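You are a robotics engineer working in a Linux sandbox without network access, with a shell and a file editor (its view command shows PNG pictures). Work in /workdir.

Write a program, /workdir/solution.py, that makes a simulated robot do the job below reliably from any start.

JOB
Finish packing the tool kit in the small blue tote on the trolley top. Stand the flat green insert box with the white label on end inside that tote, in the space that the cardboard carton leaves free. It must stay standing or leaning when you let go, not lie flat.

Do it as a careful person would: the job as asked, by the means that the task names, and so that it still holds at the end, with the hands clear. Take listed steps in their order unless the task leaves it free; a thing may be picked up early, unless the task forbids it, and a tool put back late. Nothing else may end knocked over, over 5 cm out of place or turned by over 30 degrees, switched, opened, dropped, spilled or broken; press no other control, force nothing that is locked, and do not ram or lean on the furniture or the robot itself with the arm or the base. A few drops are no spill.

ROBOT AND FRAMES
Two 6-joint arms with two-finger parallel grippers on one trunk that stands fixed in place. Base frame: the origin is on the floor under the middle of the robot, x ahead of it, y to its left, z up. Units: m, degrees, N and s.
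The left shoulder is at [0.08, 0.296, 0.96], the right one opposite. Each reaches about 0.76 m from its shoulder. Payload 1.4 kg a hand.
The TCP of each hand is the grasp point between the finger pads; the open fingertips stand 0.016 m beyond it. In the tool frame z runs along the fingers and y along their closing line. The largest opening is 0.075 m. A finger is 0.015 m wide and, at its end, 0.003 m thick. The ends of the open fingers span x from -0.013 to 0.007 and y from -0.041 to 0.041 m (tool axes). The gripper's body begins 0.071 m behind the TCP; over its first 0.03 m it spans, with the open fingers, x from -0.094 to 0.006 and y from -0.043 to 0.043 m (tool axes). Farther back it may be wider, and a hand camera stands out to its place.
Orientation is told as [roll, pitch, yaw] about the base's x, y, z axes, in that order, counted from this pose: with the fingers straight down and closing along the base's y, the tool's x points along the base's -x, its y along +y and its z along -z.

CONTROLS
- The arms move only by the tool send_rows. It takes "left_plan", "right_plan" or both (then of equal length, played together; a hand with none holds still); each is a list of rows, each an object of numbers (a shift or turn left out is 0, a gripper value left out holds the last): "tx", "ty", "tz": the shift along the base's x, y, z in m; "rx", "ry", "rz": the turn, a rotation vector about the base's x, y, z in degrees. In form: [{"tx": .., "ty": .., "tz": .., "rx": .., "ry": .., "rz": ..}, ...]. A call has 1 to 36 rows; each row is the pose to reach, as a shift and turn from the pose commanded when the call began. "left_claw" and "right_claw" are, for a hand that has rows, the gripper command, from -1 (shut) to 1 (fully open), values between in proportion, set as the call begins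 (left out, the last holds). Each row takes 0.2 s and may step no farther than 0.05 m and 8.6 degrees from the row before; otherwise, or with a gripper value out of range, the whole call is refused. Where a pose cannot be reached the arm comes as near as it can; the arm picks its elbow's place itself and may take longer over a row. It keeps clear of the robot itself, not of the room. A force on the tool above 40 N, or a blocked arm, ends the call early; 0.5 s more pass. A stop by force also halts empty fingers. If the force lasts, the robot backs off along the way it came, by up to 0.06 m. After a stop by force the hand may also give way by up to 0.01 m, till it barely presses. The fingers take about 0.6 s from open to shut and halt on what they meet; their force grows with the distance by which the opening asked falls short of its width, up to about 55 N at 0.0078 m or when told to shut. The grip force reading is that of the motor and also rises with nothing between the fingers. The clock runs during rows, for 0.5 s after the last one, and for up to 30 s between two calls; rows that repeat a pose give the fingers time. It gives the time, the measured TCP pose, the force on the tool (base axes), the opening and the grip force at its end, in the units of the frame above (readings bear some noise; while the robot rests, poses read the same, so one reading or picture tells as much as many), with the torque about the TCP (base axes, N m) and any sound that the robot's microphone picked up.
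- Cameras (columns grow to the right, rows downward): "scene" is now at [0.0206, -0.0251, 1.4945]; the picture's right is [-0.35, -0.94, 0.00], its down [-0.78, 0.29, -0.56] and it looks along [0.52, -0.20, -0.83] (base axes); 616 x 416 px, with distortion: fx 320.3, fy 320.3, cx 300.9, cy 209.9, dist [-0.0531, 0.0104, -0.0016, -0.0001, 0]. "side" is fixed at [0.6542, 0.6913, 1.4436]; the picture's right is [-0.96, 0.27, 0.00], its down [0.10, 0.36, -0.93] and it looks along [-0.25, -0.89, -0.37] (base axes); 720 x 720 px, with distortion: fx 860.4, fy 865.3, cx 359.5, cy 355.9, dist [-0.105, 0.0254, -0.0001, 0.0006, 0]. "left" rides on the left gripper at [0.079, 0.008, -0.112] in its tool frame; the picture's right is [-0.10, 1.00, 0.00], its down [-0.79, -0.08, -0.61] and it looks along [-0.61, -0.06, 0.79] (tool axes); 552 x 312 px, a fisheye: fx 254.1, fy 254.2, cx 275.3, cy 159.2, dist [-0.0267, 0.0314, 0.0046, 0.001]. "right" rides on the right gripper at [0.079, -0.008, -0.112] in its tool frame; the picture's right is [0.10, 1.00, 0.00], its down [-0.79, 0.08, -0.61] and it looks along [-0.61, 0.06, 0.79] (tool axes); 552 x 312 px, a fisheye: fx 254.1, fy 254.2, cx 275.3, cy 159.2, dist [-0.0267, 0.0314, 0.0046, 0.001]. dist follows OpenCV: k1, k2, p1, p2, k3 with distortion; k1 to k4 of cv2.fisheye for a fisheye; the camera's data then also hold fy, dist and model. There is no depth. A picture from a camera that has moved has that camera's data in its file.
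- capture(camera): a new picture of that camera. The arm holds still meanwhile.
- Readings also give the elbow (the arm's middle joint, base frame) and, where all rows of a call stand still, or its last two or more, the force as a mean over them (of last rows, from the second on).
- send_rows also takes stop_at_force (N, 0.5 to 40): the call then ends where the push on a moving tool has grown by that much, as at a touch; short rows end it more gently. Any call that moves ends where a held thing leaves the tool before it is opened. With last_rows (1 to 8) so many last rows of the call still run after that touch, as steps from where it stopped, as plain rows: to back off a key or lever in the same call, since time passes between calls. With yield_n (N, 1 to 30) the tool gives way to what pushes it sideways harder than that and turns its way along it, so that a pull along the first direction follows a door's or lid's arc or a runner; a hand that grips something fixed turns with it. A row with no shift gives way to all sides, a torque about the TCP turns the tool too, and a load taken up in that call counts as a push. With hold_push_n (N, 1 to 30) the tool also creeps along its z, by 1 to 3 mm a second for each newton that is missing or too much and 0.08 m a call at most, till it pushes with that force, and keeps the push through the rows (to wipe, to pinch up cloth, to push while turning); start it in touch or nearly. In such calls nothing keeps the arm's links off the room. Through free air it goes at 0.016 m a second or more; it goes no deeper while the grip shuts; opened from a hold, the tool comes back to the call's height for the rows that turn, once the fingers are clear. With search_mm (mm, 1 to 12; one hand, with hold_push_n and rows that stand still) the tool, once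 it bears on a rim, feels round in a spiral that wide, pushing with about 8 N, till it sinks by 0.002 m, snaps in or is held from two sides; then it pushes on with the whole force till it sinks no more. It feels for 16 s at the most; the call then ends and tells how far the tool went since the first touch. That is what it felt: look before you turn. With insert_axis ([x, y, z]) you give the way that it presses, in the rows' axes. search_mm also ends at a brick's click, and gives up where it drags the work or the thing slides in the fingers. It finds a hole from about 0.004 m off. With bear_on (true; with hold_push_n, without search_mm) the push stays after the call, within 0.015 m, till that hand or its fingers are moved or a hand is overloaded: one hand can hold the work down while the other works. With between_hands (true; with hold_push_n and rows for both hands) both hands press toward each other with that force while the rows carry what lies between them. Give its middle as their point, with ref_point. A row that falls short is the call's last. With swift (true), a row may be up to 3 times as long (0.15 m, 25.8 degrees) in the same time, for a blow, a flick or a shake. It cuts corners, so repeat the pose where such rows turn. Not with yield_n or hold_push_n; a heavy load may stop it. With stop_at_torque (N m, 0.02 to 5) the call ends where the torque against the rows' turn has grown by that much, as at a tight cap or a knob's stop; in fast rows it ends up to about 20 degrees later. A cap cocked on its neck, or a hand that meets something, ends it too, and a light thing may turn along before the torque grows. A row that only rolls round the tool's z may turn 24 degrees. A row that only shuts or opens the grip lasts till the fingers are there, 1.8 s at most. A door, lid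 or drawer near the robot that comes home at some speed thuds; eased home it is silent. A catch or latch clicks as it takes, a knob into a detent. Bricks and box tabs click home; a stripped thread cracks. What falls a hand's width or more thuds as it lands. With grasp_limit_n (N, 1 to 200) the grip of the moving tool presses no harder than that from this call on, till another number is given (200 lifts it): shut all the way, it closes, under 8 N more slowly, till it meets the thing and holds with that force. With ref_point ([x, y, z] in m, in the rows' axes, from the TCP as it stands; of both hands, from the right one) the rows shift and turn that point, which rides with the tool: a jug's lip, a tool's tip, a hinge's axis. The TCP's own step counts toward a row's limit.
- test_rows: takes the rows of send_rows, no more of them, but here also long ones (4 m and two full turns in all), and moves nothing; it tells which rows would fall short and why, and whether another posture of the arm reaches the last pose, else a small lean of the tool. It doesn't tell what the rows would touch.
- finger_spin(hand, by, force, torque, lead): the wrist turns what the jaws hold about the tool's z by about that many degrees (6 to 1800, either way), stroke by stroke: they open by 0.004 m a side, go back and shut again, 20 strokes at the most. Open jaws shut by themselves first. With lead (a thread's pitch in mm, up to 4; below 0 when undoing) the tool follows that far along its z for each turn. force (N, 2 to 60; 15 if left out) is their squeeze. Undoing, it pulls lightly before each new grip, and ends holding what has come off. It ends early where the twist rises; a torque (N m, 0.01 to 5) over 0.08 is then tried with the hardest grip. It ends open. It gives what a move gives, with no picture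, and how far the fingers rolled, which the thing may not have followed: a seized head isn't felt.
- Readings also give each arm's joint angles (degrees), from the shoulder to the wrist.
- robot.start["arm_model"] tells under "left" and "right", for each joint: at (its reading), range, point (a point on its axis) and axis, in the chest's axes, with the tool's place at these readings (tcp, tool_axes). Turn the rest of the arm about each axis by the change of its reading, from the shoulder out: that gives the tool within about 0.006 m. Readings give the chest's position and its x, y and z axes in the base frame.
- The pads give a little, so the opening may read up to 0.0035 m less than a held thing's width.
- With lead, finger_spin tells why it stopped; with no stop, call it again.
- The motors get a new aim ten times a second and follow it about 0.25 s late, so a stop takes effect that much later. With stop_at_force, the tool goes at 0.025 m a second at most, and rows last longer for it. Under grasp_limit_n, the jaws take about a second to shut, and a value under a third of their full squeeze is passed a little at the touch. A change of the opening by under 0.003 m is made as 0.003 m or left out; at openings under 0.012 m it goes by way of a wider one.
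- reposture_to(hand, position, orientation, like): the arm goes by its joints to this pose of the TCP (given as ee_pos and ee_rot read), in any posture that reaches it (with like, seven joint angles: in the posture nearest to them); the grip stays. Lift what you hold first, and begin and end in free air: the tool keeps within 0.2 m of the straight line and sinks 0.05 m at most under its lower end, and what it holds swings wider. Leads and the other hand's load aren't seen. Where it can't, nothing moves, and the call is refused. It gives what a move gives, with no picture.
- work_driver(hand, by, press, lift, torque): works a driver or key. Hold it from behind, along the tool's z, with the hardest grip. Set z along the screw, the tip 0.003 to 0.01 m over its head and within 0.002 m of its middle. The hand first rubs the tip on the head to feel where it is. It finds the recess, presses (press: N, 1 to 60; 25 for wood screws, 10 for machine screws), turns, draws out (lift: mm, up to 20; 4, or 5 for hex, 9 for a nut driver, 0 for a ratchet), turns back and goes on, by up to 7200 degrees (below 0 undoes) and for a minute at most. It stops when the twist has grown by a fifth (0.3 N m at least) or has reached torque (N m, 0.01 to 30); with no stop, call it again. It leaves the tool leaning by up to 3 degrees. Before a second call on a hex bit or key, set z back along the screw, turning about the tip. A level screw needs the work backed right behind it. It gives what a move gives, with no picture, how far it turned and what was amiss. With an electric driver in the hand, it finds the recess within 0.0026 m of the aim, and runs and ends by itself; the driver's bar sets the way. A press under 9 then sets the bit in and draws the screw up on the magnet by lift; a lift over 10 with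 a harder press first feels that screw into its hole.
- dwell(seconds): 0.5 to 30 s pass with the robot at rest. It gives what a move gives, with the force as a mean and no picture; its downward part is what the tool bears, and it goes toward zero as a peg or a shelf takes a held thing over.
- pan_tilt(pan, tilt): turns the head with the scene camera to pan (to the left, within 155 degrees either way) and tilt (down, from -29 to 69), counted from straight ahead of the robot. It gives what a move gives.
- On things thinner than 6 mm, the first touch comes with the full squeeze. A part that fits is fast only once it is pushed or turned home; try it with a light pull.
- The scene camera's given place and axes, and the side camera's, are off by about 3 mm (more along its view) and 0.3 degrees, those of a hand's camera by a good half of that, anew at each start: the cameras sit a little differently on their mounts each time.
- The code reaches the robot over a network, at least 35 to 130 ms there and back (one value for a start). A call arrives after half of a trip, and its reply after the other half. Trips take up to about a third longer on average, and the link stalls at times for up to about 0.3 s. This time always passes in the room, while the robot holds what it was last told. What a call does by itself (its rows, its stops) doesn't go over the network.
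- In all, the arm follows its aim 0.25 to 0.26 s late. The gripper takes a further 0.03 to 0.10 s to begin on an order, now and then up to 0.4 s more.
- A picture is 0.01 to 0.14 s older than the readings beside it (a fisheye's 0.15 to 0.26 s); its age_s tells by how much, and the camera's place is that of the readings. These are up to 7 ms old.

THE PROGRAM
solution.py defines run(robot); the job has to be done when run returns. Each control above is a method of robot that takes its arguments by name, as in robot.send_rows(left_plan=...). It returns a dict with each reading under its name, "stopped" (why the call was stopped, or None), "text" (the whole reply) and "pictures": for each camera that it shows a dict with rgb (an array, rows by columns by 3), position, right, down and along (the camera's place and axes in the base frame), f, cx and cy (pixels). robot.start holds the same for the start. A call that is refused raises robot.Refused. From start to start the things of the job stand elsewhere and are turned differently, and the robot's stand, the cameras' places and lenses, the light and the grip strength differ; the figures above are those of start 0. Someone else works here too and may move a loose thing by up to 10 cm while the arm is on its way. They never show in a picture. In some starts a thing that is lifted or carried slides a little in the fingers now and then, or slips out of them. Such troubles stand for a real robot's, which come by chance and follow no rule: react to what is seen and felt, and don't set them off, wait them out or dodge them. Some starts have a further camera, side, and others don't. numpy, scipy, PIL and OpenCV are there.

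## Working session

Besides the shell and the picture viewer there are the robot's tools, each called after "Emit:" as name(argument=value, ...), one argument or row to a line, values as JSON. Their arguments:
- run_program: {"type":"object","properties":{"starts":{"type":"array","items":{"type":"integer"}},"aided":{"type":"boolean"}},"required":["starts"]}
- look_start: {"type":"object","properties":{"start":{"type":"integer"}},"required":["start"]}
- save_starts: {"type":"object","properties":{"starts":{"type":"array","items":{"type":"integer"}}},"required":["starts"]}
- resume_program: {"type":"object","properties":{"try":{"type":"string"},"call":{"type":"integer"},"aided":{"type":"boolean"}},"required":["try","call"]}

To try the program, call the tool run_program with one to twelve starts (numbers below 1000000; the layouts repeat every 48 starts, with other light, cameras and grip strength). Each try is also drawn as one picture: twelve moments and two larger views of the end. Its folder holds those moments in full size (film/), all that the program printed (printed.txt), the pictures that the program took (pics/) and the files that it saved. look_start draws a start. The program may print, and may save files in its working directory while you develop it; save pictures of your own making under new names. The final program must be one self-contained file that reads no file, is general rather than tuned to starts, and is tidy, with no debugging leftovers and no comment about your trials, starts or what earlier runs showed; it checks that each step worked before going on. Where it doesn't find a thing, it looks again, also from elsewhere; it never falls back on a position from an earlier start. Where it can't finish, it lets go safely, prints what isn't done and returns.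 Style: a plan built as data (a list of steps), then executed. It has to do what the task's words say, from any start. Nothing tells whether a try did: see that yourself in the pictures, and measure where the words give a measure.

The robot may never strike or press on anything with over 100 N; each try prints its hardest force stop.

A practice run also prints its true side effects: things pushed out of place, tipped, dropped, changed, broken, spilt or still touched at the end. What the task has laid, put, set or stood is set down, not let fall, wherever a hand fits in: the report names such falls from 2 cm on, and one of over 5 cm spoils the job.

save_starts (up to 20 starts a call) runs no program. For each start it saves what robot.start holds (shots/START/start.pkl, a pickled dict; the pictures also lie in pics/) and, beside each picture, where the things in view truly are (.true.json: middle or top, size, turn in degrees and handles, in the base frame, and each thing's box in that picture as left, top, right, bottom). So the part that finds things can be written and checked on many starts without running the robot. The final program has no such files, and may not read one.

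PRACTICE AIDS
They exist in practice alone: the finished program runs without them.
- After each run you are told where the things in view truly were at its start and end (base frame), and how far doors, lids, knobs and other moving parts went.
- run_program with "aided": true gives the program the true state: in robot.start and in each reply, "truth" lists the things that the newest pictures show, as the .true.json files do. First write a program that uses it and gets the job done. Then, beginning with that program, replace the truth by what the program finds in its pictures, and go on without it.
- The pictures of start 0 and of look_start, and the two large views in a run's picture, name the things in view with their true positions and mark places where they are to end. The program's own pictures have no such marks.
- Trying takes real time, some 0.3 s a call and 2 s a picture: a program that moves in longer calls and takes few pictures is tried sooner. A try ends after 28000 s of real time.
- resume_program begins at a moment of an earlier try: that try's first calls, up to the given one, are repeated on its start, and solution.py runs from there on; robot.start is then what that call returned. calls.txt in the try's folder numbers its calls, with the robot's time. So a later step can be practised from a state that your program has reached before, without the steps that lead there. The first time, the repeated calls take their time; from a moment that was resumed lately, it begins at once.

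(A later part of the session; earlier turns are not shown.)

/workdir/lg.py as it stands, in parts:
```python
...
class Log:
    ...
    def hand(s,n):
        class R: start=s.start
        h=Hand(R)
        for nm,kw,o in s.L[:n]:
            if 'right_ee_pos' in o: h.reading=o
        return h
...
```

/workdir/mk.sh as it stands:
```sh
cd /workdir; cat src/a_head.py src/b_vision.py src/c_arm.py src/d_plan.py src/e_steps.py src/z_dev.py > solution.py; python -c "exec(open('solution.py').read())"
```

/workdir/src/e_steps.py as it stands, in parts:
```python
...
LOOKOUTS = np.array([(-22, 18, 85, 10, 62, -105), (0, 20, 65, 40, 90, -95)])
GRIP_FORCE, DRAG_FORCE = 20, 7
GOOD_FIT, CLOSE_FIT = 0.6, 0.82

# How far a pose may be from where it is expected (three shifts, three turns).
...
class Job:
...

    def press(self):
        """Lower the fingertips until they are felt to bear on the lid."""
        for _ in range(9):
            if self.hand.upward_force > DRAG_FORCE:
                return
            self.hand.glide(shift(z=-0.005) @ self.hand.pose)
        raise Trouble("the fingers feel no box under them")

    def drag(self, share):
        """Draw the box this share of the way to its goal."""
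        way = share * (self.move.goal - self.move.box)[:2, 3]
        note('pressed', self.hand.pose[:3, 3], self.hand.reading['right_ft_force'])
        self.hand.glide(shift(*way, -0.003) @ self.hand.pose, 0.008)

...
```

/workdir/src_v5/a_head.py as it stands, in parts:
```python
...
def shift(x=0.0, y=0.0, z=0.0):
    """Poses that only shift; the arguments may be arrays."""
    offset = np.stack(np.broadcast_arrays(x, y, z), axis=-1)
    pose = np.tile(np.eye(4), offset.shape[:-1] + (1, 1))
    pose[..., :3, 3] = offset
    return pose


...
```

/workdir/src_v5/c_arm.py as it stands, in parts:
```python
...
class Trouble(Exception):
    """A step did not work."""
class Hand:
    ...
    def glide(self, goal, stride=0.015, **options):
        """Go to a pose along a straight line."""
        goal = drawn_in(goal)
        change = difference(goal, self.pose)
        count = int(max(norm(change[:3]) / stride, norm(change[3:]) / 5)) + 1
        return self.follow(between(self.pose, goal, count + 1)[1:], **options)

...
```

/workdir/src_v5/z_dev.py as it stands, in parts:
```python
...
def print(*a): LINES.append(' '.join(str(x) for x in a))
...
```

```bash
cd /workdir; python3 - <<'EOF'
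p='src/e_steps.py'
s=open(p).read()
old=s[s.index("    def press(self):"):s.index("    def drag(self, share):")]
new='''    def press(self):
        """Lower the fingertips until they bear on the lid; an arm stretched far feels little, but stalls."""
        for _ in range(12):
            if self.hand.upward_force > DRAG_FORCE or self.hand.push > DRAG_PUSH:
                return
            self.hand.glide(shift(z=-0.005) @ self.hand.pose)
        raise Trouble("the fingers feel no box under them")

'''
s=s.replace(old,new)
s=s.replace("GRIP_FORCE, DRAG_FORCE = 20, 7\n","GRIP_FORCE, DRAG_FORCE = 20, 7\nDRAG_PUSH = 0.035\n")
open(p,'w').write(s)
EOF
sh mk.sh; python3 -c "import solution"; cat mk.sh mkfinal.sh
```

```text
cd /workdir; cat src/a_head.py src/b_vision.py src/c_arm.py src/d_plan.py src/e_steps.py src/z_dev.py > solution.py; python -c "exec(open('solution.py').read())"
cd /workdir; python - <<'P'
parts=[open(f'src/{f}.py').read() for f in ('a_head','b_vision','c_arm','d_plan','e_steps')]
parts=[''.join(l for l in p.splitlines(True) if not l.strip().startswith('note(')).strip('\n') for p in parts]
open('solution.py','w').write('\n\n\n'.join(parts)+'\n')
exec(open('solution.py').read())
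P
```

Emit:
run_program(
  starts=[23,71,119,167,215,263,311,359,65,113,107,251],
  aided=true,
)

```text
start 23: the program ran to its end; ended at 145 s after 109 calls; force stops 0; side effects: none; picture: runs/029_start23/film.png
truly, at the start (base frame, m): carbide insert box middle [0.693, -0.316, 0.906], turned 60.0 degrees; small parts tote middle [0.6, -0.031, 0.95], turned -90.0 degrees; circlips carton middle [0.6, -0.086, 0.925], turned -90.0 degrees; ring gauge middle [0.5, 0.335, 0.528], turned -90.0 degrees; steel bush middle [0.55, -0.255, 0.54], turned -90.0 degrees; hand tap middle [0.479, -0.148, 0.526], turned 60.0 degrees; flange nut middle [0.48, 0.135, 0.528], turned -90.0 degrees
truly, at the end (base frame, m): carbide insert box middle [0.644, 0.017, 0.953], turned -179.0 degrees; small parts tote middle [0.6, -0.031, 0.95], turned -90.0 degrees; ring gauge middle [0.5, 0.335, 0.528], turned -90.0 degrees; flange nut middle [0.48, 0.135, 0.528], turned -90.0 degrees
drag hook carry stand The job is done

start 71: the program ran to its end; ended at 193 s after 140 calls; force stops 0; side effects: none; picture: runs/029_start71/film.png
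truly, at the start (base frame, m): carbide insert box middle [0.693, -0.316, 0.906], turned 60.0 degrees; small parts tote middle [0.6, -0.031, 0.95], turned -90.0 degrees; circlips carton middle [0.6, -0.086, 0.925], turned -90.0 degrees; ring gauge middle [0.5, 0.335, 0.528], turned -90.0 degrees; steel bush middle [0.55, -0.255, 0.54], turned -90.0 degrees; hand tap middle [0.479, -0.148, 0.526], turned 60.0 degrees; flange nut middle [0.48, 0.135, 0.528], turned -90.0 degrees
truly, at the end (base frame, m): carbide insert box middle [0.645, -0.004, 0.953], turned -179.0 degrees; small parts tote middle [0.6, -0.031, 0.95], turned -90.0 degrees; ring gauge middle [0.5, 0.335, 0.528], turned -90.0 degrees; flange nut middle [0.48, 0.135, 0.528], turned -90.0 degrees
drag hook drag hook carry stand The job is done

start 119: the program ran to its end; ended at 313 s after 238 calls; force stops 0; side effects: none; picture: runs/029_start119/film.png
truly, at the start (base frame, m): carbide insert box middle [0.693, -0.316, 0.906], turned 60.0 degrees; small parts tote middle [0.6, -0.031, 0.95], turned -90.0 degrees; circlips carton middle [0.6, -0.086, 0.925], turned -90.0 degrees; ring gauge middle [0.5, 0.335, 0.528], turned -90.0 degrees; steel bush middle [0.55, -0.255, 0.54], turned -90.0 degrees; hand tap middle [0.479, -0.148, 0.526], turned 60.0 degrees; flange nut middle [0.48, 0.135, 0.528], turned -90.0 degrees
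truly, at the end (base frame, m): carbide insert box middle [0.646, 0.013, 0.953], turned -179.0 degrees; small parts tote middle [0.6, -0.031, 0.95], turned -90.0 degrees; ring gauge middle [0.5, 0.335, 0.528], turned -90.0 degrees; flange nut middle [0.48, 0.135, 0.528], turned -90.0 degrees
drag hook drag hook drag carry stand !find_it_with_the carry !bring_the_finger carry stand The job is done

start 167: the program ran to its end; ended at 289 s after 208 calls; force stops 0; side effects: none; picture: runs/029_start167/film.png
truly, at the start (base frame, m): carbide insert box middle [0.693, -0.316, 0.906], turned 60.0 degrees; small parts tote middle [0.6, -0.031, 0.95], turned -90.0 degrees; circlips carton middle [0.6, -0.086, 0.925], turned -90.0 degrees; ring gauge middle [0.5, 0.335, 0.528], turned -90.0 degrees; steel bush middle [0.55, -0.255, 0.54], turned -90.0 degrees; hand tap middle [0.479, -0.148, 0.526], turned 60.0 degrees; flange nut middle [0.48, 0.135, 0.528], turned -90.0 degrees
truly, at the end (base frame, m): carbide insert box middle [0.645, 0.019, 0.953], turned -179.0 degrees; small parts tote middle [0.6, -0.031, 0.95], turned -90.0 degrees; ring gauge middle [0.5, 0.335, 0.528], turned -90.0 degrees; flange nut middle [0.48, 0.135, 0.528], turned -90.0 degrees
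drag hook drag hook carry stand SLIP !lift_it:_stopped stand SLIP !tip_it_upright_o stand SLIP !tip_it_upright_o stand SLIP !tip_it_upright_o stand The job is done

start 215: the program ran to its end; ended at 115 s after 89 calls; force stops 0; side effects: none; picture: runs/029_start215/film.png
truly, at the start (base frame, m): carbide insert box middle [0.693, -0.316, 0.906], turned 60.0 degrees; small parts tote middle [0.6, -0.031, 0.95], turned -90.0 degrees; circlips carton middle [0.6, -0.086, 0.925], turned -90.0 degrees; ring gauge middle [0.5, 0.335, 0.528], turned -90.0 degrees; steel bush middle [0.55, -0.255, 0.54], turned -90.0 degrees; hand tap middle [0.479, -0.148, 0.526], turned 60.0 degrees; flange nut middle [0.48, 0.135, 0.528], turned -90.0 degrees
truly, at the end (base frame, m): carbide insert box middle [0.644, 0.016, 0.952], turned -178.0 degrees; small parts tote middle [0.6, -0.031, 0.95], turned -90.0 degrees; ring gauge middle [0.5, 0.335, 0.528], turned -90.0 degrees; flange nut middle [0.48, 0.135, 0.528], turned -90.0 degrees
drag carry stand The job is done

start 263: the program ran to its end; ended at 211 s after 155 calls; force stops 0; side effects: none; picture: runs/029_start263/film.png
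truly, at the start (base frame, m): carbide insert box middle [0.693, -0.316, 0.906], turned 60.0 degrees; small parts tote middle [0.6, -0.031, 0.95], turned -90.0 degrees; circlips carton middle [0.6, -0.086, 0.925], turned -90.0 degrees; ring gauge middle [0.5, 0.335, 0.528], turned -90.0 degrees; steel bush middle [0.55, -0.255, 0.54], turned -90.0 degrees; hand tap middle [0.479, -0.148, 0.526], turned 60.0 degrees; flange nut middle [0.48, 0.135, 0.528], turned -90.0 degrees
truly, at the end (base frame, m): carbide insert box middle [0.645, 0.006, 0.953], turned -1.0 degrees; small parts tote middle [0.6, -0.031, 0.95], turned -90.0 degrees; ring gauge middle [0.5, 0.335, 0.528], turned -90.0 degrees; flange nut middle [0.48, 0.135, 0.528], turned -90.0 degrees
truly, parts that move: bar lathe gauge right needle turns from 0 (shut) to 270 (open) degrees: -0 at the start, -0 to -0 on the way, -0 at the end
drag hook carry stand SLIP !tip_it_upright_o carry !close_in_on_it:_ carry stand The job is done

start 311: the program ran to its end; ended at 158 s after 112 calls; force stops 0; side effects: none; picture: runs/029_start311/film.png
truly, at the start (base frame, m): carbide insert box middle [0.693, -0.316, 0.906], turned 60.0 degrees; small parts tote middle [0.6, -0.031, 0.95], turned -90.0 degrees; circlips carton middle [0.6, -0.086, 0.925], turned -90.0 degrees; ring gauge middle [0.5, 0.335, 0.528], turned -90.0 degrees; steel bush middle [0.55, -0.255, 0.54], turned -90.0 degrees; hand tap middle [0.479, -0.148, 0.526], turned 60.0 degrees; flange nut middle [0.48, 0.135, 0.528], turned -90.0 degrees
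truly, at the end (base frame, m): carbide insert box middle [0.648, 0.014, 0.953], turned -179.0 degrees; small parts tote middle [0.6, -0.031, 0.95], turned -90.0 degrees; ring gauge middle [0.5, 0.335, 0.528], turned -90.0 degrees; flange nut middle [0.48, 0.135, 0.528], turned -90.0 degrees
drag !bear_on_the_lid: hook drag carry stand The job is done

start 359: the program ran to its end; ended at 128 s after 96 calls; force stops 0; side effects: none; picture: runs/029_start359/film.png
truly, at the start (base frame, m): carbide insert box middle [0.693, -0.316, 0.906], turned 60.0 degrees; small parts tote middle [0.6, -0.031, 0.95], turned -90.0 degrees; circlips carton middle [0.6, -0.086, 0.925], turned -90.0 degrees; ring gauge middle [0.5, 0.335, 0.528], turned -90.0 degrees; steel bush middle [0.55, -0.255, 0.54], turned -90.0 degrees; hand tap middle [0.479, -0.148, 0.526], turned 60.0 degrees; flange nut middle [0.48, 0.135, 0.528], turned -90.0 degrees
truly, at the end (base frame, m): carbide insert box middle [0.643, 0.017, 0.952], turned -176.0 degrees; small parts tote middle [0.6, -0.031, 0.95], turned -90.0 degrees; ring gauge middle [0.5, 0.335, 0.528], turned -90.0 degrees; flange nut middle [0.48, 0.135, 0.528], turned -90.0 degrees
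drag !bear_on_the_lid: hook carry stand The job is done

start 65: the program ran to its end; ended at 116 s after 81 calls; force stops 0; side effects: none; picture: runs/029_start65/film.png
truly, at the start (base frame, m): carbide insert box middle [0.668, -0.201, 0.906], turned 115.0 degrees; small parts tote middle [0.55, -0.031, 0.95], turned -90.0 degrees; circlips carton middle [0.55, -0.086, 0.925], turned -90.0 degrees; hand tap middle [0.429, -0.148, 0.526], turned 60.0 degrees; ring gauge middle [0.45, 0.335, 0.528], turned -90.0 degrees; flange nut middle [0.43, 0.135, 0.528], turned -90.0 degrees; steel bush middle [0.5, -0.255, 0.54], turned -90.0 degrees; hand tap middle [0.498, 0.203, 0.524], turned 40.0 degrees
truly, at the end (base frame, m): carbide insert box middle [0.595, 0.016, 0.953], turned 2.0 degrees; small parts tote middle [0.55, -0.031, 0.95], turned -90.0 degrees; ring gauge middle [0.45, 0.335, 0.528], turned -90.0 degrees; flange nut middle [0.43, 0.135, 0.528], turned -90.0 degrees; hand tap middle [0.498, 0.203, 0.524], turned 40.0 degrees; circlips carton middle [0.55, -0.086, 0.925], turned -90.0 degrees
drag carry stand !find_it_with_the stand The job is done

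start 113: the program ran to its end; ended at 110 s after 78 calls; force stops 0; side effects: none; picture: runs/029_start113/film.png
truly, at the start (base frame, m): carbide insert box middle [0.668, -0.201, 0.906], turned 115.0 degrees; small parts tote middle [0.55, -0.031, 0.95], turned -90.0 degrees; circlips carton middle [0.55, -0.086, 0.925], turned -90.0 degrees; hand tap middle [0.429, -0.148, 0.526], turned 60.0 degrees; ring gauge middle [0.45, 0.335, 0.528], turned -90.0 degrees; flange nut middle [0.43, 0.135, 0.528], turned -90.0 degrees; steel bush middle [0.5, -0.255, 0.54], turned -90.0 degrees; hand tap middle [0.498, 0.203, 0.524], turned 40.0 degrees
truly, at the end (base frame, m): carbide insert box middle [0.595, 0.017, 0.953], turned 1.0 degrees; small parts tote middle [0.55, -0.031, 0.95], turned -90.0 degrees; ring gauge middle [0.45, 0.335, 0.528], turned -90.0 degrees; flange nut middle [0.43, 0.135, 0.528], turned -90.0 degrees; hand tap middle [0.498, 0.203, 0.524], turned 40.0 degrees; circlips carton middle [0.55, -0.086, 0.925], turned -90.0 degrees
drag !close_in_on_it:_ hook carry stand The job is done

start 107: the program ran to its end; ended at 103 s after 71 calls; force stops 0; side effects: none; picture: runs/029_start107/film.png
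truly, at the start (base frame, m): carbide insert box middle [0.528, -0.18, 0.906], turned -178.0 degrees; small parts tote middle [0.5, -0.031, 0.95], turned -90.0 degrees; circlips carton middle [0.5, -0.086, 0.925], turned -90.0 degrees; twist drill middle [0.806, -0.185, 0.94], turned -104.0 degrees; gauge case middle [0.8, -0.15, 0.917], turned -90.0 degrees
truly, at the end (base frame, m): carbide insert box middle [0.545, 0.013, 0.953], turned 0.0 degrees; small parts tote middle [0.5, -0.031, 0.95], turned -90.0 degrees; circlips carton middle [0.5, -0.086, 0.925], turned -90.0 degrees
drag carry stand The job is done

start 251: the program ran to its end; ended at 104 s after 77 calls; force stops 0; side effects: none; picture: runs/029_start251/film.png
truly, at the start (base frame, m): carbide insert box middle [0.528, -0.18, 0.906], turned -178.0 degrees; small parts tote middle [0.5, -0.031, 0.95], turned -90.0 degrees; circlips carton middle [0.5, -0.086, 0.925], turned -90.0 degrees; twist drill middle [0.806, -0.185, 0.94], turned -104.0 degrees; gauge case middle [0.8, -0.15, 0.917], turned -90.0 degrees
truly, at the end (base frame, m): carbide insert box middle [0.543, 0.009, 0.952], turned 0.0 degrees; small parts tote middle [0.5, -0.031, 0.95], turned -90.0 degrees; circlips carton middle [0.5, -0.086, 0.925], turned -90.0 degrees
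drag carry stand The job is done
```

```bash
cd /workdir; grep -n "" runs/029_start167/notes.txt | sed -n '/MOVE stand/,$p' | cut -c1-230 | grep -v "move the arm\|find the box and" | head -120
```

```text
80:   107 MOVE stand True [ 0.4655 -0.2467] -99.184 [ 0.0346 -0.      0.0121] [-0.225   0.     -0.9744] False
82:108 go over the box: t 152.2 [0.4609, -0.2644, 0.9661] [0.5, 12.8, -98.6] F [-4.5, 1.0, -1.4] w 0.0621 0.1 q [-6.4 26.2 78.5 74.3 77.2 92.4]
83:   109 sight 1.0 [ 0.0005  0.0013  0.0055  1.3436 -1.9191 -0.3201]
84:109 find it with the hand's camera: t 152.2 [0.4609, -0.2644, 0.9661] [0.5, 12.8, -98.6] F [-4.5, 1.0, -1.4] w 0.0621 0.1 q [-6.4 26.2 78.5 74.3 77.2 92.4]
85:   111 miss 0.988 [-0.0108  0.0028  0.0167] [-0.0017  0.0003  0.0062  1.4977 -1.6866 -0.1038]
86:111 close in on it: t 153.8 [0.462, -0.2711, 0.9408] [0.8, 14.7, -100.0] F [-1.3, 0.0, -1.3] w 0.0621 0.0 q [-8.  26.3 84.8 67.6 75.3 92.2]
87:   114 miss 0.99 [-0.0018  0.0017 -0.0003] [-0.003  -0.0001  0.0069  1.6792 -1.6021 -0.0574]
88:114 bring the fingers round it: t 155.7 [0.4585, -0.2797, 0.9241] [1.8, 15.0, -98.6] F [4.9, -2.0, -0.9] w 0.0621 0.1 q [-9.5 26.2 88.9 63.3 75.  89.6]
89:115 grasp the box: t 158.9 [0.4584, -0.281, 0.924] [1.7, 15.0, -98.8] F [2.9, -0.3, 0.9] w 0.0396 15.8 q [-9.7 26.2 88.9 63.3 75.  89.5]
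90:   STOP 116 stopped in row 3 (right hand): the held thing left the tool; the commanded pose is now the measured one
91:Trouble: could not lift it: stopped in row 3 (right hand): the held thing left the tool; the commanded pose is now the measured one
92:      [117 scene] ('box', [0.46, -0.247, 0.906], 81.0, 0, [0.9, 0.913]) ('tote', [0.6, -0.031], -90.0)
93:   118  False False
94:119 open the fingers: t 163.0 [0.456, -0.2801, 0.9388] [0.5, 15.0, -98.9] F [0.8, 1.1, -0.4] w 0.0537 0.1 q [-9.6 26.1 85.6 67.9 75.  89.5]
95:120 back off: t 164.4 [0.4568, -0.2633, 0.9788] [-0.3, 15.0, -99.1] F [-2.2, -0.2, -3.5] w 0.0537 0.0 q [-7.1 25.7 77.1 77.  75.  92. ]
97:   123 MOVE stand True [ 0.4623 -0.2471] -97.771 [ 0.0346 -0.      0.0121] [-0.225   0.     -0.9744] False
99:124 go over the box: t 176.2 [0.4594, -0.2662, 0.9673] [0.2, 12.1, -97.3] F [-7.3, 0.6, -2.4] w 0.0617 0.2 q [-6.4 26.7 77.4 75.5 77.9 91. ]
100:   125 sight 1.0 [ 0.0016  0.0029  0.0053  1.2174 -1.8091 -0.9739]
101:125 find it with the hand's camera: t 176.2 [0.4594, -0.2662, 0.9673] [0.2, 12.1, -97.3] F [-7.3, 0.6, -2.4] w 0.0617 0.2 q [-6.4 26.7 77.4 75.5 77.9 91. ]
102:   128 miss 0.986 [-0.0126  0.0025  0.0196] [-0.0005  0.      0.0067  1.5817 -1.7903 -0.9375]
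103:128 close in on it: t 178.5 [0.46, -0.27, 0.9443] [1.9, 14.6, -98.3] F [0.4, 0.2, -1.0] w 0.0617 0.2 q [-7.9 25.3 85.4 67.2 75.4 90.9]
104:   132 miss 0.987 [0.0003 0.001  0.    ] [-0.0024  0.0007  0.0058  1.6334 -1.7304 -0.8098]
105:132 bring the fingers round it: t 181.2 [0.4553, -0.2814, 0.9233] [1.6, 14.9, -98.2] F [-2.3, 0.5, 1.6] w 0.0617 0.0 q [-9.7 25.9 89.5 63.4 75.1 88.8]
106:133 grasp the box: t 185.1 [0.4557, -0.2803, 0.9225] [1.6, 15.0, -98.0] F [-6.5, 0.8, 0.3] w 0.0396 16.2 q [-9.6 26.1 89.4 63.2 75.  88.8]
107:134 lift it: t 186.2 [0.4532, -0.2812, 0.9364] [0.3, 15.0, -98.5] F [-3.7, 1.8, -2.3] w 0.0396 15.6 q [-9.9 26.  86.3 67.7 75.  88.7]
108:      [135 right] ('box', [0.458, -0.247, 0.92], 82.0, 1, [0.913, 0.927]) ('tote', [0.6, -0.031], -90.0)
109:   135 held 0.986 [-0.0006 -0.0011 -0.0011  0.1294  0.2064 -0.6863] [0.034  0.0007 0.0113] 0.979
110:135 check the grip: t 186.2 [0.4532, -0.2812, 0.9364] [0.3, 15.0, -98.5] F [-3.7, 1.8, -2.3] w 0.0396 15.6 q [-9.9 26.  86.3 67.7 75.  88.7]
111:   135 stand 270.0 0.008 [ 0.04  -0.033] 74.5
112:   STOP 136 stopped in row 4 (right hand): the held thing left the tool; the commanded pose is now the measured one
113:Trouble: could not tip it upright over the tote: stopped in row 4 (right hand): the held thing left the tool; the commanded pose is now the measured one
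114:      [137 scene] ('box', [0.459, -0.254, 0.906], 82.0, 0, [0.9, 0.913]) ('tote', [0.6, -0.031], -90.0)
115:   138  False False
116:139 open the fingers: t 190.8 [0.4635, -0.2764, 0.9956] [13.7, 11.4, -90.4] F [2.3, -0.5, 0.8] w 0.0543 0.1 q [-8.  17.5 85.  65.2 77.2 85.2]
117:140 back off: t 192.2 [0.4615, -0.2571, 1.044] [14.0, 11.7, -90.1] F [-1.5, -1.0, -1.0] w 0.0543 0.1 q [-5.2 17.4 74.2 75.1 77.5 87.9]
119:   143 MOVE stand True [ 0.4614 -0.2539] -97.377 [ 0.0346 -0.      0.0121] [-0.225   0.     -0.9744] False
121:144 go over the box: t 203.5 [0.4598, -0.272, 0.9664] [0.4, 12.1, -96.9] F [-1.2, -0.4, 0.4] w 0.0624 0.0 q [-7.2 26.9 77.2 75.5 77.9 89.8]
122:   145 sight 1.0 [ 0.001   0.0012  0.005   1.2446 -1.8209 -0.3125]
123:145 find it with the hand's camera: t 203.5 [0.4598, -0.272, 0.9664] [0.4, 12.1, -96.9] F [-1.2, -0.4, 0.4] w 0.0624 0.0 q [-7.2 26.9 77.2 75.5 77.9 89.8]
124:   147 miss 0.988 [-0.0107  0.0031  0.0165] [-0.0007 -0.0002  0.0058  1.2164 -2.1621 -0.4246]
125:147 close in on it: t 205.1 [0.4597, -0.2788, 0.9404] [0.8, 14.6, -97.7] F [6.1, -0.7, 1.8] w 0.0624 0.0 q [-9.1 27.1 83.7 68.8 75.4 88.7]
126:   150 miss 0.987 [-0.0003  0.002  -0.0008] [-0.0026 -0.0014  0.0067  1.2824 -2.1158 -0.3026]
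127:150 bring the fingers round it: t 207.1 [0.4558, -0.2898, 0.9236] [2.0, 14.8, -97.6] F [4.1, -0.5, 1.8] w 0.0624 0.0 q [-11.   26.2  88.9  63.6  75.1  87.1]
128:151 grasp the box: t 211.1 [0.4553, -0.2901, 0.9234] [2.2, 14.8, -97.3] F [-3.7, 1.5, 0.0] w 0.0396 15.8 q [-11.   26.1  89.2  63.4  75.1  86.7]
129:152 lift it: t 212.3 [0.4533, -0.2897, 0.9374] [1.3, 14.8, -97.5] F [-3.0, 0.1, -2.3] w 0.0396 15.6 q [-11.   25.9  86.2  67.5  75.2  86.7]
130:      [153 right] ('box', [0.458, -0.254, 0.921], 83.0, 1, [0.914, 0.927]) ('tote', [0.6, -0.031], -90.0)
131:   153 held 0.985 [ 0.0001 -0.0009 -0.0002  0.0838 -0.0749 -0.7159] [0.0344 0.0005 0.011 ] 0.975
132:153 check the grip: t 212.3 [0.4533, -0.2897, 0.9374] [1.3, 14.8, -97.5] F [-3.0, 0.1, -2.3] w 0.0396 15.6 q [-11.   25.9  86.2  67.5  75.2  86.7]
133:   153 stand 270.0 0.004 [ 0.03  -0.036] 73.0
134:   STOP 154 stopped in row 5 (right hand): the held thing left the tool; the commanded pose is now the measured one
135:Trouble: could not tip it upright over the tote: stopped in row 5 (right hand): the held thing left the tool; the commanded pose is now the measured one
136:      [155 scene] ('box', [0.466, -0.261, 0.906], 78.0, 0, [0.9, 0.913]) ('tote', [0.6, -0.031], -90.0)
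137:   156  False False
138:157 open the fingers: t 216.1 [0.4728, -0.2763, 0.9962] [16.1, 7.9, -85.2] F [0.3, -0.2, -0.2] w 0.0537 0.1 q [-6.9 18.7 82.8 64.  79.3 80.8]
139:158 back off: t 217.5 [0.4704, -0.2579, 1.0444] [16.7, 8.1, -85.0] F [-5.5, -0.3, -3.1] w 0.0537 0.2 q [-4.3 18.6 72.  73.9 79.6 83.3]
141:   161 MOVE stand True [ 0.4687 -0.2614] -104.275 [ 0.0346 -0.      0.0121] [-0.225   0.     -0.9744] False
143:162 go over the box: t 228.9 [0.4627, -0.2791, 0.9651] [0.1, 12.6, -103.6] F [-7.9, 1.4, -2.8] w 0.0617 0.0 q [-8.3 25.6 79.6 73.5 77.5 95.5]
144:   163 sight 1.0 [ 0.0011  0.0005  0.0065  1.6126 -2.4652  2.1918]
145:163 find it with the hand's camera: t 228.9 [0.4627, -0.2791, 0.9651] [0.1, 12.6, -103.6] F [-7.9, 1.4, -2.8] w 0.0617 0.0 q [-8.3 25.6 79.6 73.5 77.5 95.5]
146:   165 miss 0.986 [-0.0101  0.005   0.0207] [-0.001  -0.0004  0.0068  1.8042 -2.5425  2.3664]
147:165 close in on it: t 230.4 [0.4661, -0.2877, 0.9453] [2.0, 15.0, -102.2] F [1.3, 1.2, 0.8] w 0.0617 0.0 q [-10.4  25.8  84.6  67.1  75.1  92.4]
148:   168 miss 0.99 [-0.0013  0.0019 -0.0005] [-0.0033 -0.0015  0.0068  1.7022 -2.6342  2.2774]
149:168 bring the fingers round it: t 232.4 [0.4599, -0.2963, 0.9236] [2.1, 15.5, -101.4] F [-0.1, 0.4, 1.6] w 0.0617 0.1 q [-12.   26.   89.5  62.5  74.5  90. ]
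150:169 grasp the box: t 235.6 [0.4605, -0.2955, 0.9235] [2.3, 16.0, -101.2] F [3.6, -1.4, 2.3] w 0.0396 16.2 q [-12.1  26.   89.7  62.2  74.   89.7]
151:171 lift it: t 237.9 [0.4588, -0.2964, 0.9401] [1.5, 15.7, -101.5] F [0.2, -0.7, -3.3] w 0.0396 15.7 q [-12.1  25.7  86.2  66.8  74.2  89.7]
152:      [172 right] ('box', [0.465, -0.261, 0.923], 79.0, 1, [0.917, 0.93]) ('tote', [0.6, -0.031], -90.0)
153:   172 held 0.986 [ 0.0009 -0.001  -0.0009  0.0365 -0.4962 -1.1461] [0.0342 0.0004 0.0102] 0.988
154:172 check the grip: t 237.9 [0.4588, -0.2964, 0.9401] [1.5, 15.7, -101.5] F [0.2, -0.7, -3.3] w 0.0396 15.7 q [-12.1  25.7  86.2  66.8  74.2  89.7]
155:   172 stand 270.0 0.004 [ 0.025 -0.036] 73.0
156:   STOP 173 stopped in row 4 (right hand): the held thing left the tool; the commanded pose is now the measured one
157:Trouble: could not tip it upright over the tote: stopped in row 4 (right hand): the held thing left the tool; the commanded pose is now the measured one
158:      [174 scene] ('box', [0.472, -0.27, 0.906], 78.0, 0, [0.9, 0.913]) ('tote', [0.6, -0.031], -90.0)
159:   175  False False
160:176 open the fingers: t 242.2 [0.4756, -0.2878, 0.9933] [14.7, 11.5, -91.1] F [1.2, -0.2, -0.2] w 0.0542 0.0 q [-9.5 19.5 83.1 64.2 76.8 84.7]
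161:177 back off: t 243.6 [0.4746, -0.2688, 1.0405] [15.1, 11.8, -90.9] F [-4.9, -0.9, -2.4] w 0.0542 0.2 q [-6.8 19.4 72.6 73.7 77.1 87.3]
163:   180 MOVE stand True [ 0.4739 -0.2704] -101.271 [ 0.0346 -0.      0.0121] [-0.225   0.     -0.9744] False
165:181 go over the box: t 255.0 [0.47, -0.2865, 0.9658] [0.5, 12.1, -100.4] F [-6.4, 1.6, -2.4] w 0.0621 0.1 q [-9.1 28.6 74.9 75.8 77.9 91.4]
166:   182 sight 1.0 [ 0.0013  0.0001  0.0052  1.1468 -2.5222 -0.5028]
167:182 find it with the hand's camera: t 255.0 [0.47, -0.2865, 0.9658] [0.5, 12.1, -100.4] F [-6.4, 1.6, -2.4] w 0.0621 0.1 q [-9.1 28.6 74.9 75.8 77.9 91.4]
168:   185 miss 0.987 [-0.0098  0.0029  0.0199] [-0.0002 -0.0011  0.007   1.3437 -2.4906 -0.2319]
169:185 close in on it: t 257.3 [0.47, -0.2971, 0.9448] [2.6, 15.0, -101.3] F [5.6, -0.8, 1.4] w 0.0621 0.1 q [-11.6  27.   83.   67.4  75.   90.3]
170:   189 miss 0.988 [-0.0015  0.0007 -0.0002] [-0.0022 -0.0019  0.0065  1.3974 -2.5478 -0.3593]
171:189 bring the fingers round it: t 260.0 [0.4652, -0.3053, 0.9238] [2.2, 15.0, -101.0] F [-2.0, 0.6, 0.7] w 0.0621 0.1 q [-12.9  27.7  86.8  63.9  75.   88.5]
172:190 grasp the box: t 263.2 [0.4651, -0.3054, 0.9238] [2.2, 15.0, -101.0] F [-3.2, 1.7, 0.4] w 0.0396 16.4 q [-13.   27.7  86.7  63.9  75.   88.5]
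173:191 lift it: t 264.4 [0.4645, -0.3049, 0.9407] [1.1, 15.0, -101.2] F [-7.1, 3.5, -3.0] w 0.0396 15.7 q [-12.9  27.8  82.7  68.8  75.   88.6]
174:      [192 right] ('box', [0.472, -0.27, 0.923], 78.0, 1, [0.916, 0.93]) ('tote', [0.6, -0.031], -90.0)
175:   192 held 0.987 [-0.0003 -0.0001  0.0004  0.2947  0.222  -0.0609] [ 0.033  -0.0001  0.0124] 0.993
176:192 check the grip: t 264.4 [0.4645, -0.3049, 0.9407] [1.1, 15.0, -101.2] F [-7.1, 3.5, -3.0] w 0.0396 15.7 q [-12.9  27.8  82.7  68.8  75.   88.6]
177:   192 stand 270.0 0.008 [ 0.03  -0.033] 73.0
178:193 tip it upright over the tote: t 271.2 [0.6078, -0.0062, 1.107] [-1.2, -73.2, 2.0] F [-0.2, -0.8, -2.0] w 0.0396 16.1 q [ 36.1  37.5  54.1  18.8 123.7  11.2]
179:      [194 right] ('box', [0.623, -0.013, 1.054], -154.0, 86, [1.005, 1.103]) ('tote', [0.6, -0.031], -90.0)
180:   194 held 0.953 [ 0.0033  0.0013  0.0024  0.6417 -0.7404  0.0792] [ 0.0369 -0.0016  0.0135] 0.939
181:194 check the grip again: t 271.2 [0.6078, -0.0062, 1.107] [-1.2, -73.2, 2.0] F [-0.2, -0.8, -2.0] w 0.0396 16.1 q [ 36.1  37.5  54.1  18.8 123.7  11.2]
182:      [195 scene] ('box', [0.623, -0.013, 1.053], -154.0, 85, [1.004, 1.102]) ('tote', [0.6, -0.031], -90.0)
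183:   195 check tote 0.581 [-0.0001  0.001  -0.     -0.0011  0.0002  0.2933]
184:195 check the tote: t 271.2 [0.6078, -0.0062, 1.107] [-1.2, -73.2, 2.0] F [-0.2, -0.8, -2.0] w 0.0396 16.1 q [ 36.1  37.5  54.1  18.8 123.7  11.2]
185:   195 stand 270.0 0.008 [ 0.035 -0.036] 74.5
186:      [197 right] ('box', [0.634, -0.001, 1.016], -165.0, 83, [0.967, 1.065]) ('tote', [0.6, -0.031], -90.0)
187:   197 held 0.975 [-0.     -0.0007  0.0001  0.2602 -0.471   0.2481] [ 0.037  -0.0008  0.0133] 0.939
188:   197 tote 0.862 [ 0.0015  0.008   0.0134  2.0698 -3.0632  1.208 ]
189:197 dip its foot into the tote: t 273.1 [0.6213, 0.0055, 1.0692] [-0.5, -70.5, 1.1] F [-6.2, -4.9, -2.6] w 0.0396 15.6 q [ 36.   43.6  50.1  19.9 123.1  13.2]
190:   197 stand 270.0 0.008 [ 0.045 -0.036] 74.5
191:      [199 right] ('box', [0.634, 0.013, 1.006], 178.0, 81, [0.957, 1.054]) ('tote', [0.6, -0.031], -90.0)
192:   199 held 0.938 [ 0.0004 -0.0002  0.0003  0.359   0.6522  0.0265] [ 0.0373 -0.0008  0.0139] 0.939
193:   199 tote 0.864 [ 0.0006  0.0009 -0.0002 -0.0455 -0.014   0.0718]
194:199 lower it further: t 274.9 [0.6224, 0.0177, 1.0598] [6.6, -68.9, -3.6] F [-5.6, -4.9, -3.4] w 0.0396 16.0 q [ 36.   45.3  48.1  21.1 120.2  15.4]
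195:   199 stand 270.0 0.008 [ 0.045 -0.036] 74.5
196:   201 foot miss [ 0.0002  0.0014 -0.0014 -0.0152  0.1826  0.0838]
197:   201 down [ 0.0464 -0.0361  0.0035] 74.314
198:      [202 right] ('box', [0.642, 0.018, 0.953], 180.0, 76, [0.905, 1.002]) ('tote', [0.6, -0.031], -90.0)
199:202 set its foot on the floor: t 277.7 [0.6369, 0.0221, 1.008] [5.4, -63.9, -1.9] F [4.8, 4.0, 3.1] w 0.0396 16.1 q [ 34.8  53.   42.2  24.4 117.4  17.2]
200:203 let it lean on the wall: t 279.4 [0.6368, 0.0222, 1.0104] [5.9, -64.1, -2.5] F [-6.0, -4.0, -1.8] w 0.0536 0.1 q [ 34.8  52.9  41.9  24.6 117.4  17.4]
201:204 draw the fingers back: t 281.0 [0.6092, 0.0178, 1.0142] [4.8, -63.2, -1.3] F [11.3, 7.4, 2.1] w 0.0536 0.0 q [ 36.1  44.7  55.   21.  118.4  18.1]
202:205 rise out of the tote: t 283.6 [0.6078, -0.0037, 1.1055] [0.5, -73.3, 0.4] F [5.8, 4.0, 2.6] w 0.0536 0.0 q [ 36.2  37.6  54.4  18.2 123.6  11.7]
204:      [208 scene] ('box', [0.645, 0.019, 0.953], -179.0, 73, [0.905, 1.0]) ('tote', [0.6, -0.031], -90.0)
206:The job is done: the insert box stands on end in the tote.
```

View /workdir/runs/029_start167/film.png

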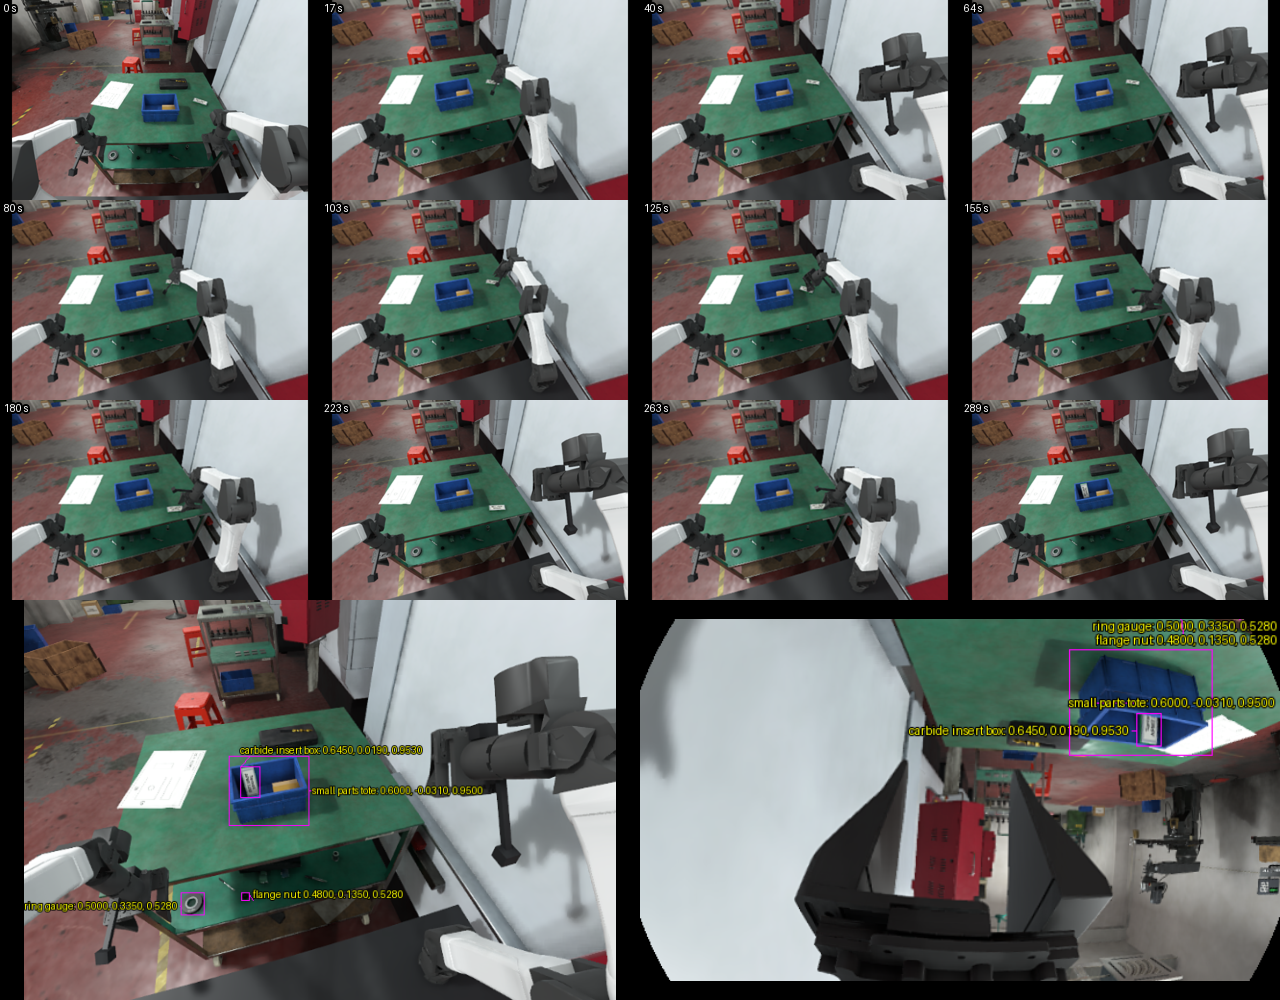

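```bash
cd /workdir; cat > t44.py <<'EOF'
import glob,re,collections
tot=0; wit=0; C=collections.Counter()
for d in sorted(glob.glob('runs/0[12]*')):
    try: lines=open(d+'/notes.txt').read().split('\n')
    except Exception: continue
    if not any('grasp the box' in l for l in lines): continue
    tot+=1; hit=False
    for i,l in enumerate(lines):
        if l.startswith('Trouble') and ('left the tool' in l or 'not in the fingers' in l or 'turned in the' in l or 'slid to' in l):
            hit=True; step=l.split('could not ')[1].split(':')[0]
            nxt=[x for x in lines[i+1:i+4] if "('box'" in x]
            m=re.search(r"\('box', \[(.*?)\], (\S+), (\S+),",nxt[0]) if nxt else None
            C[step]+=1
            if m:
                z=float(m.group(1).split(',')[2])
                if abs(z-0.906)>0.002: print(d,step,l[-60:],m.group(1),m.group(3))
            else: print(d,step,'?',l[-70:])
    wit+=hit
print(tot,wit,C)
EOF
python3 t44.py
```

```text
runs/011_start2 lower it further ? Trouble: could not lower it further: the box has turned in the fingers
runs/011_start2 lower it further ? Trouble: could not lower it further: the box has turned in the fingers
runs/011_start2 lower it further ould not lower it further: the box has turned in the fingers 0.635, 0.001, 1.002 85
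runs/011_start5 lift it ? Trouble: could not lift it: the box has turned in the fingers
runs/011_start6 lift it ? Trouble: could not lift it: the box has turned in the fingers
runs/011_start6 tip it upright over the tote ? ld not tip it upright over the tote: the box has turned in the fingers
runs/011_start8 lift it rouble: could not lift it: the box has turned in the fingers 0.669, -0.352, 0.915 2
runs/016_start59 check the grip ? Trouble: could not check the grip: the box has slid to the fingertips
runs/019_start97 check the grip ? Trouble: could not check the grip: the box has slid to the fingertips
runs/019_start97 carry the box to a free place ? could not carry the box to a free place: the box is not in the fingers
runs/022_start154 check the grip again ? le: could not check the grip again: the box has slid to the fingertips
runs/027_start200 lower it further ng left the tool; the commanded pose is now the measured one 0.591, -0.038, 0.952 66
runs/027_start211 check the grip again not check the grip again: the box has slid to the fingertips 0.631, -0.034, 1.076 92
runs/028_start359 dip its foot into the tote ng left the tool; the commanded pose is now the measured one 0.645, -0.033, 0.956 72
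132 27 Counter({'carry the box to a free place': 17, 'tip it upright over the tote': 17, 'lift it': 9, 'lower it further': 4, 'check the grip': 2, 'check the grip again': 2, 'dip its foot into the tote': 1})
```

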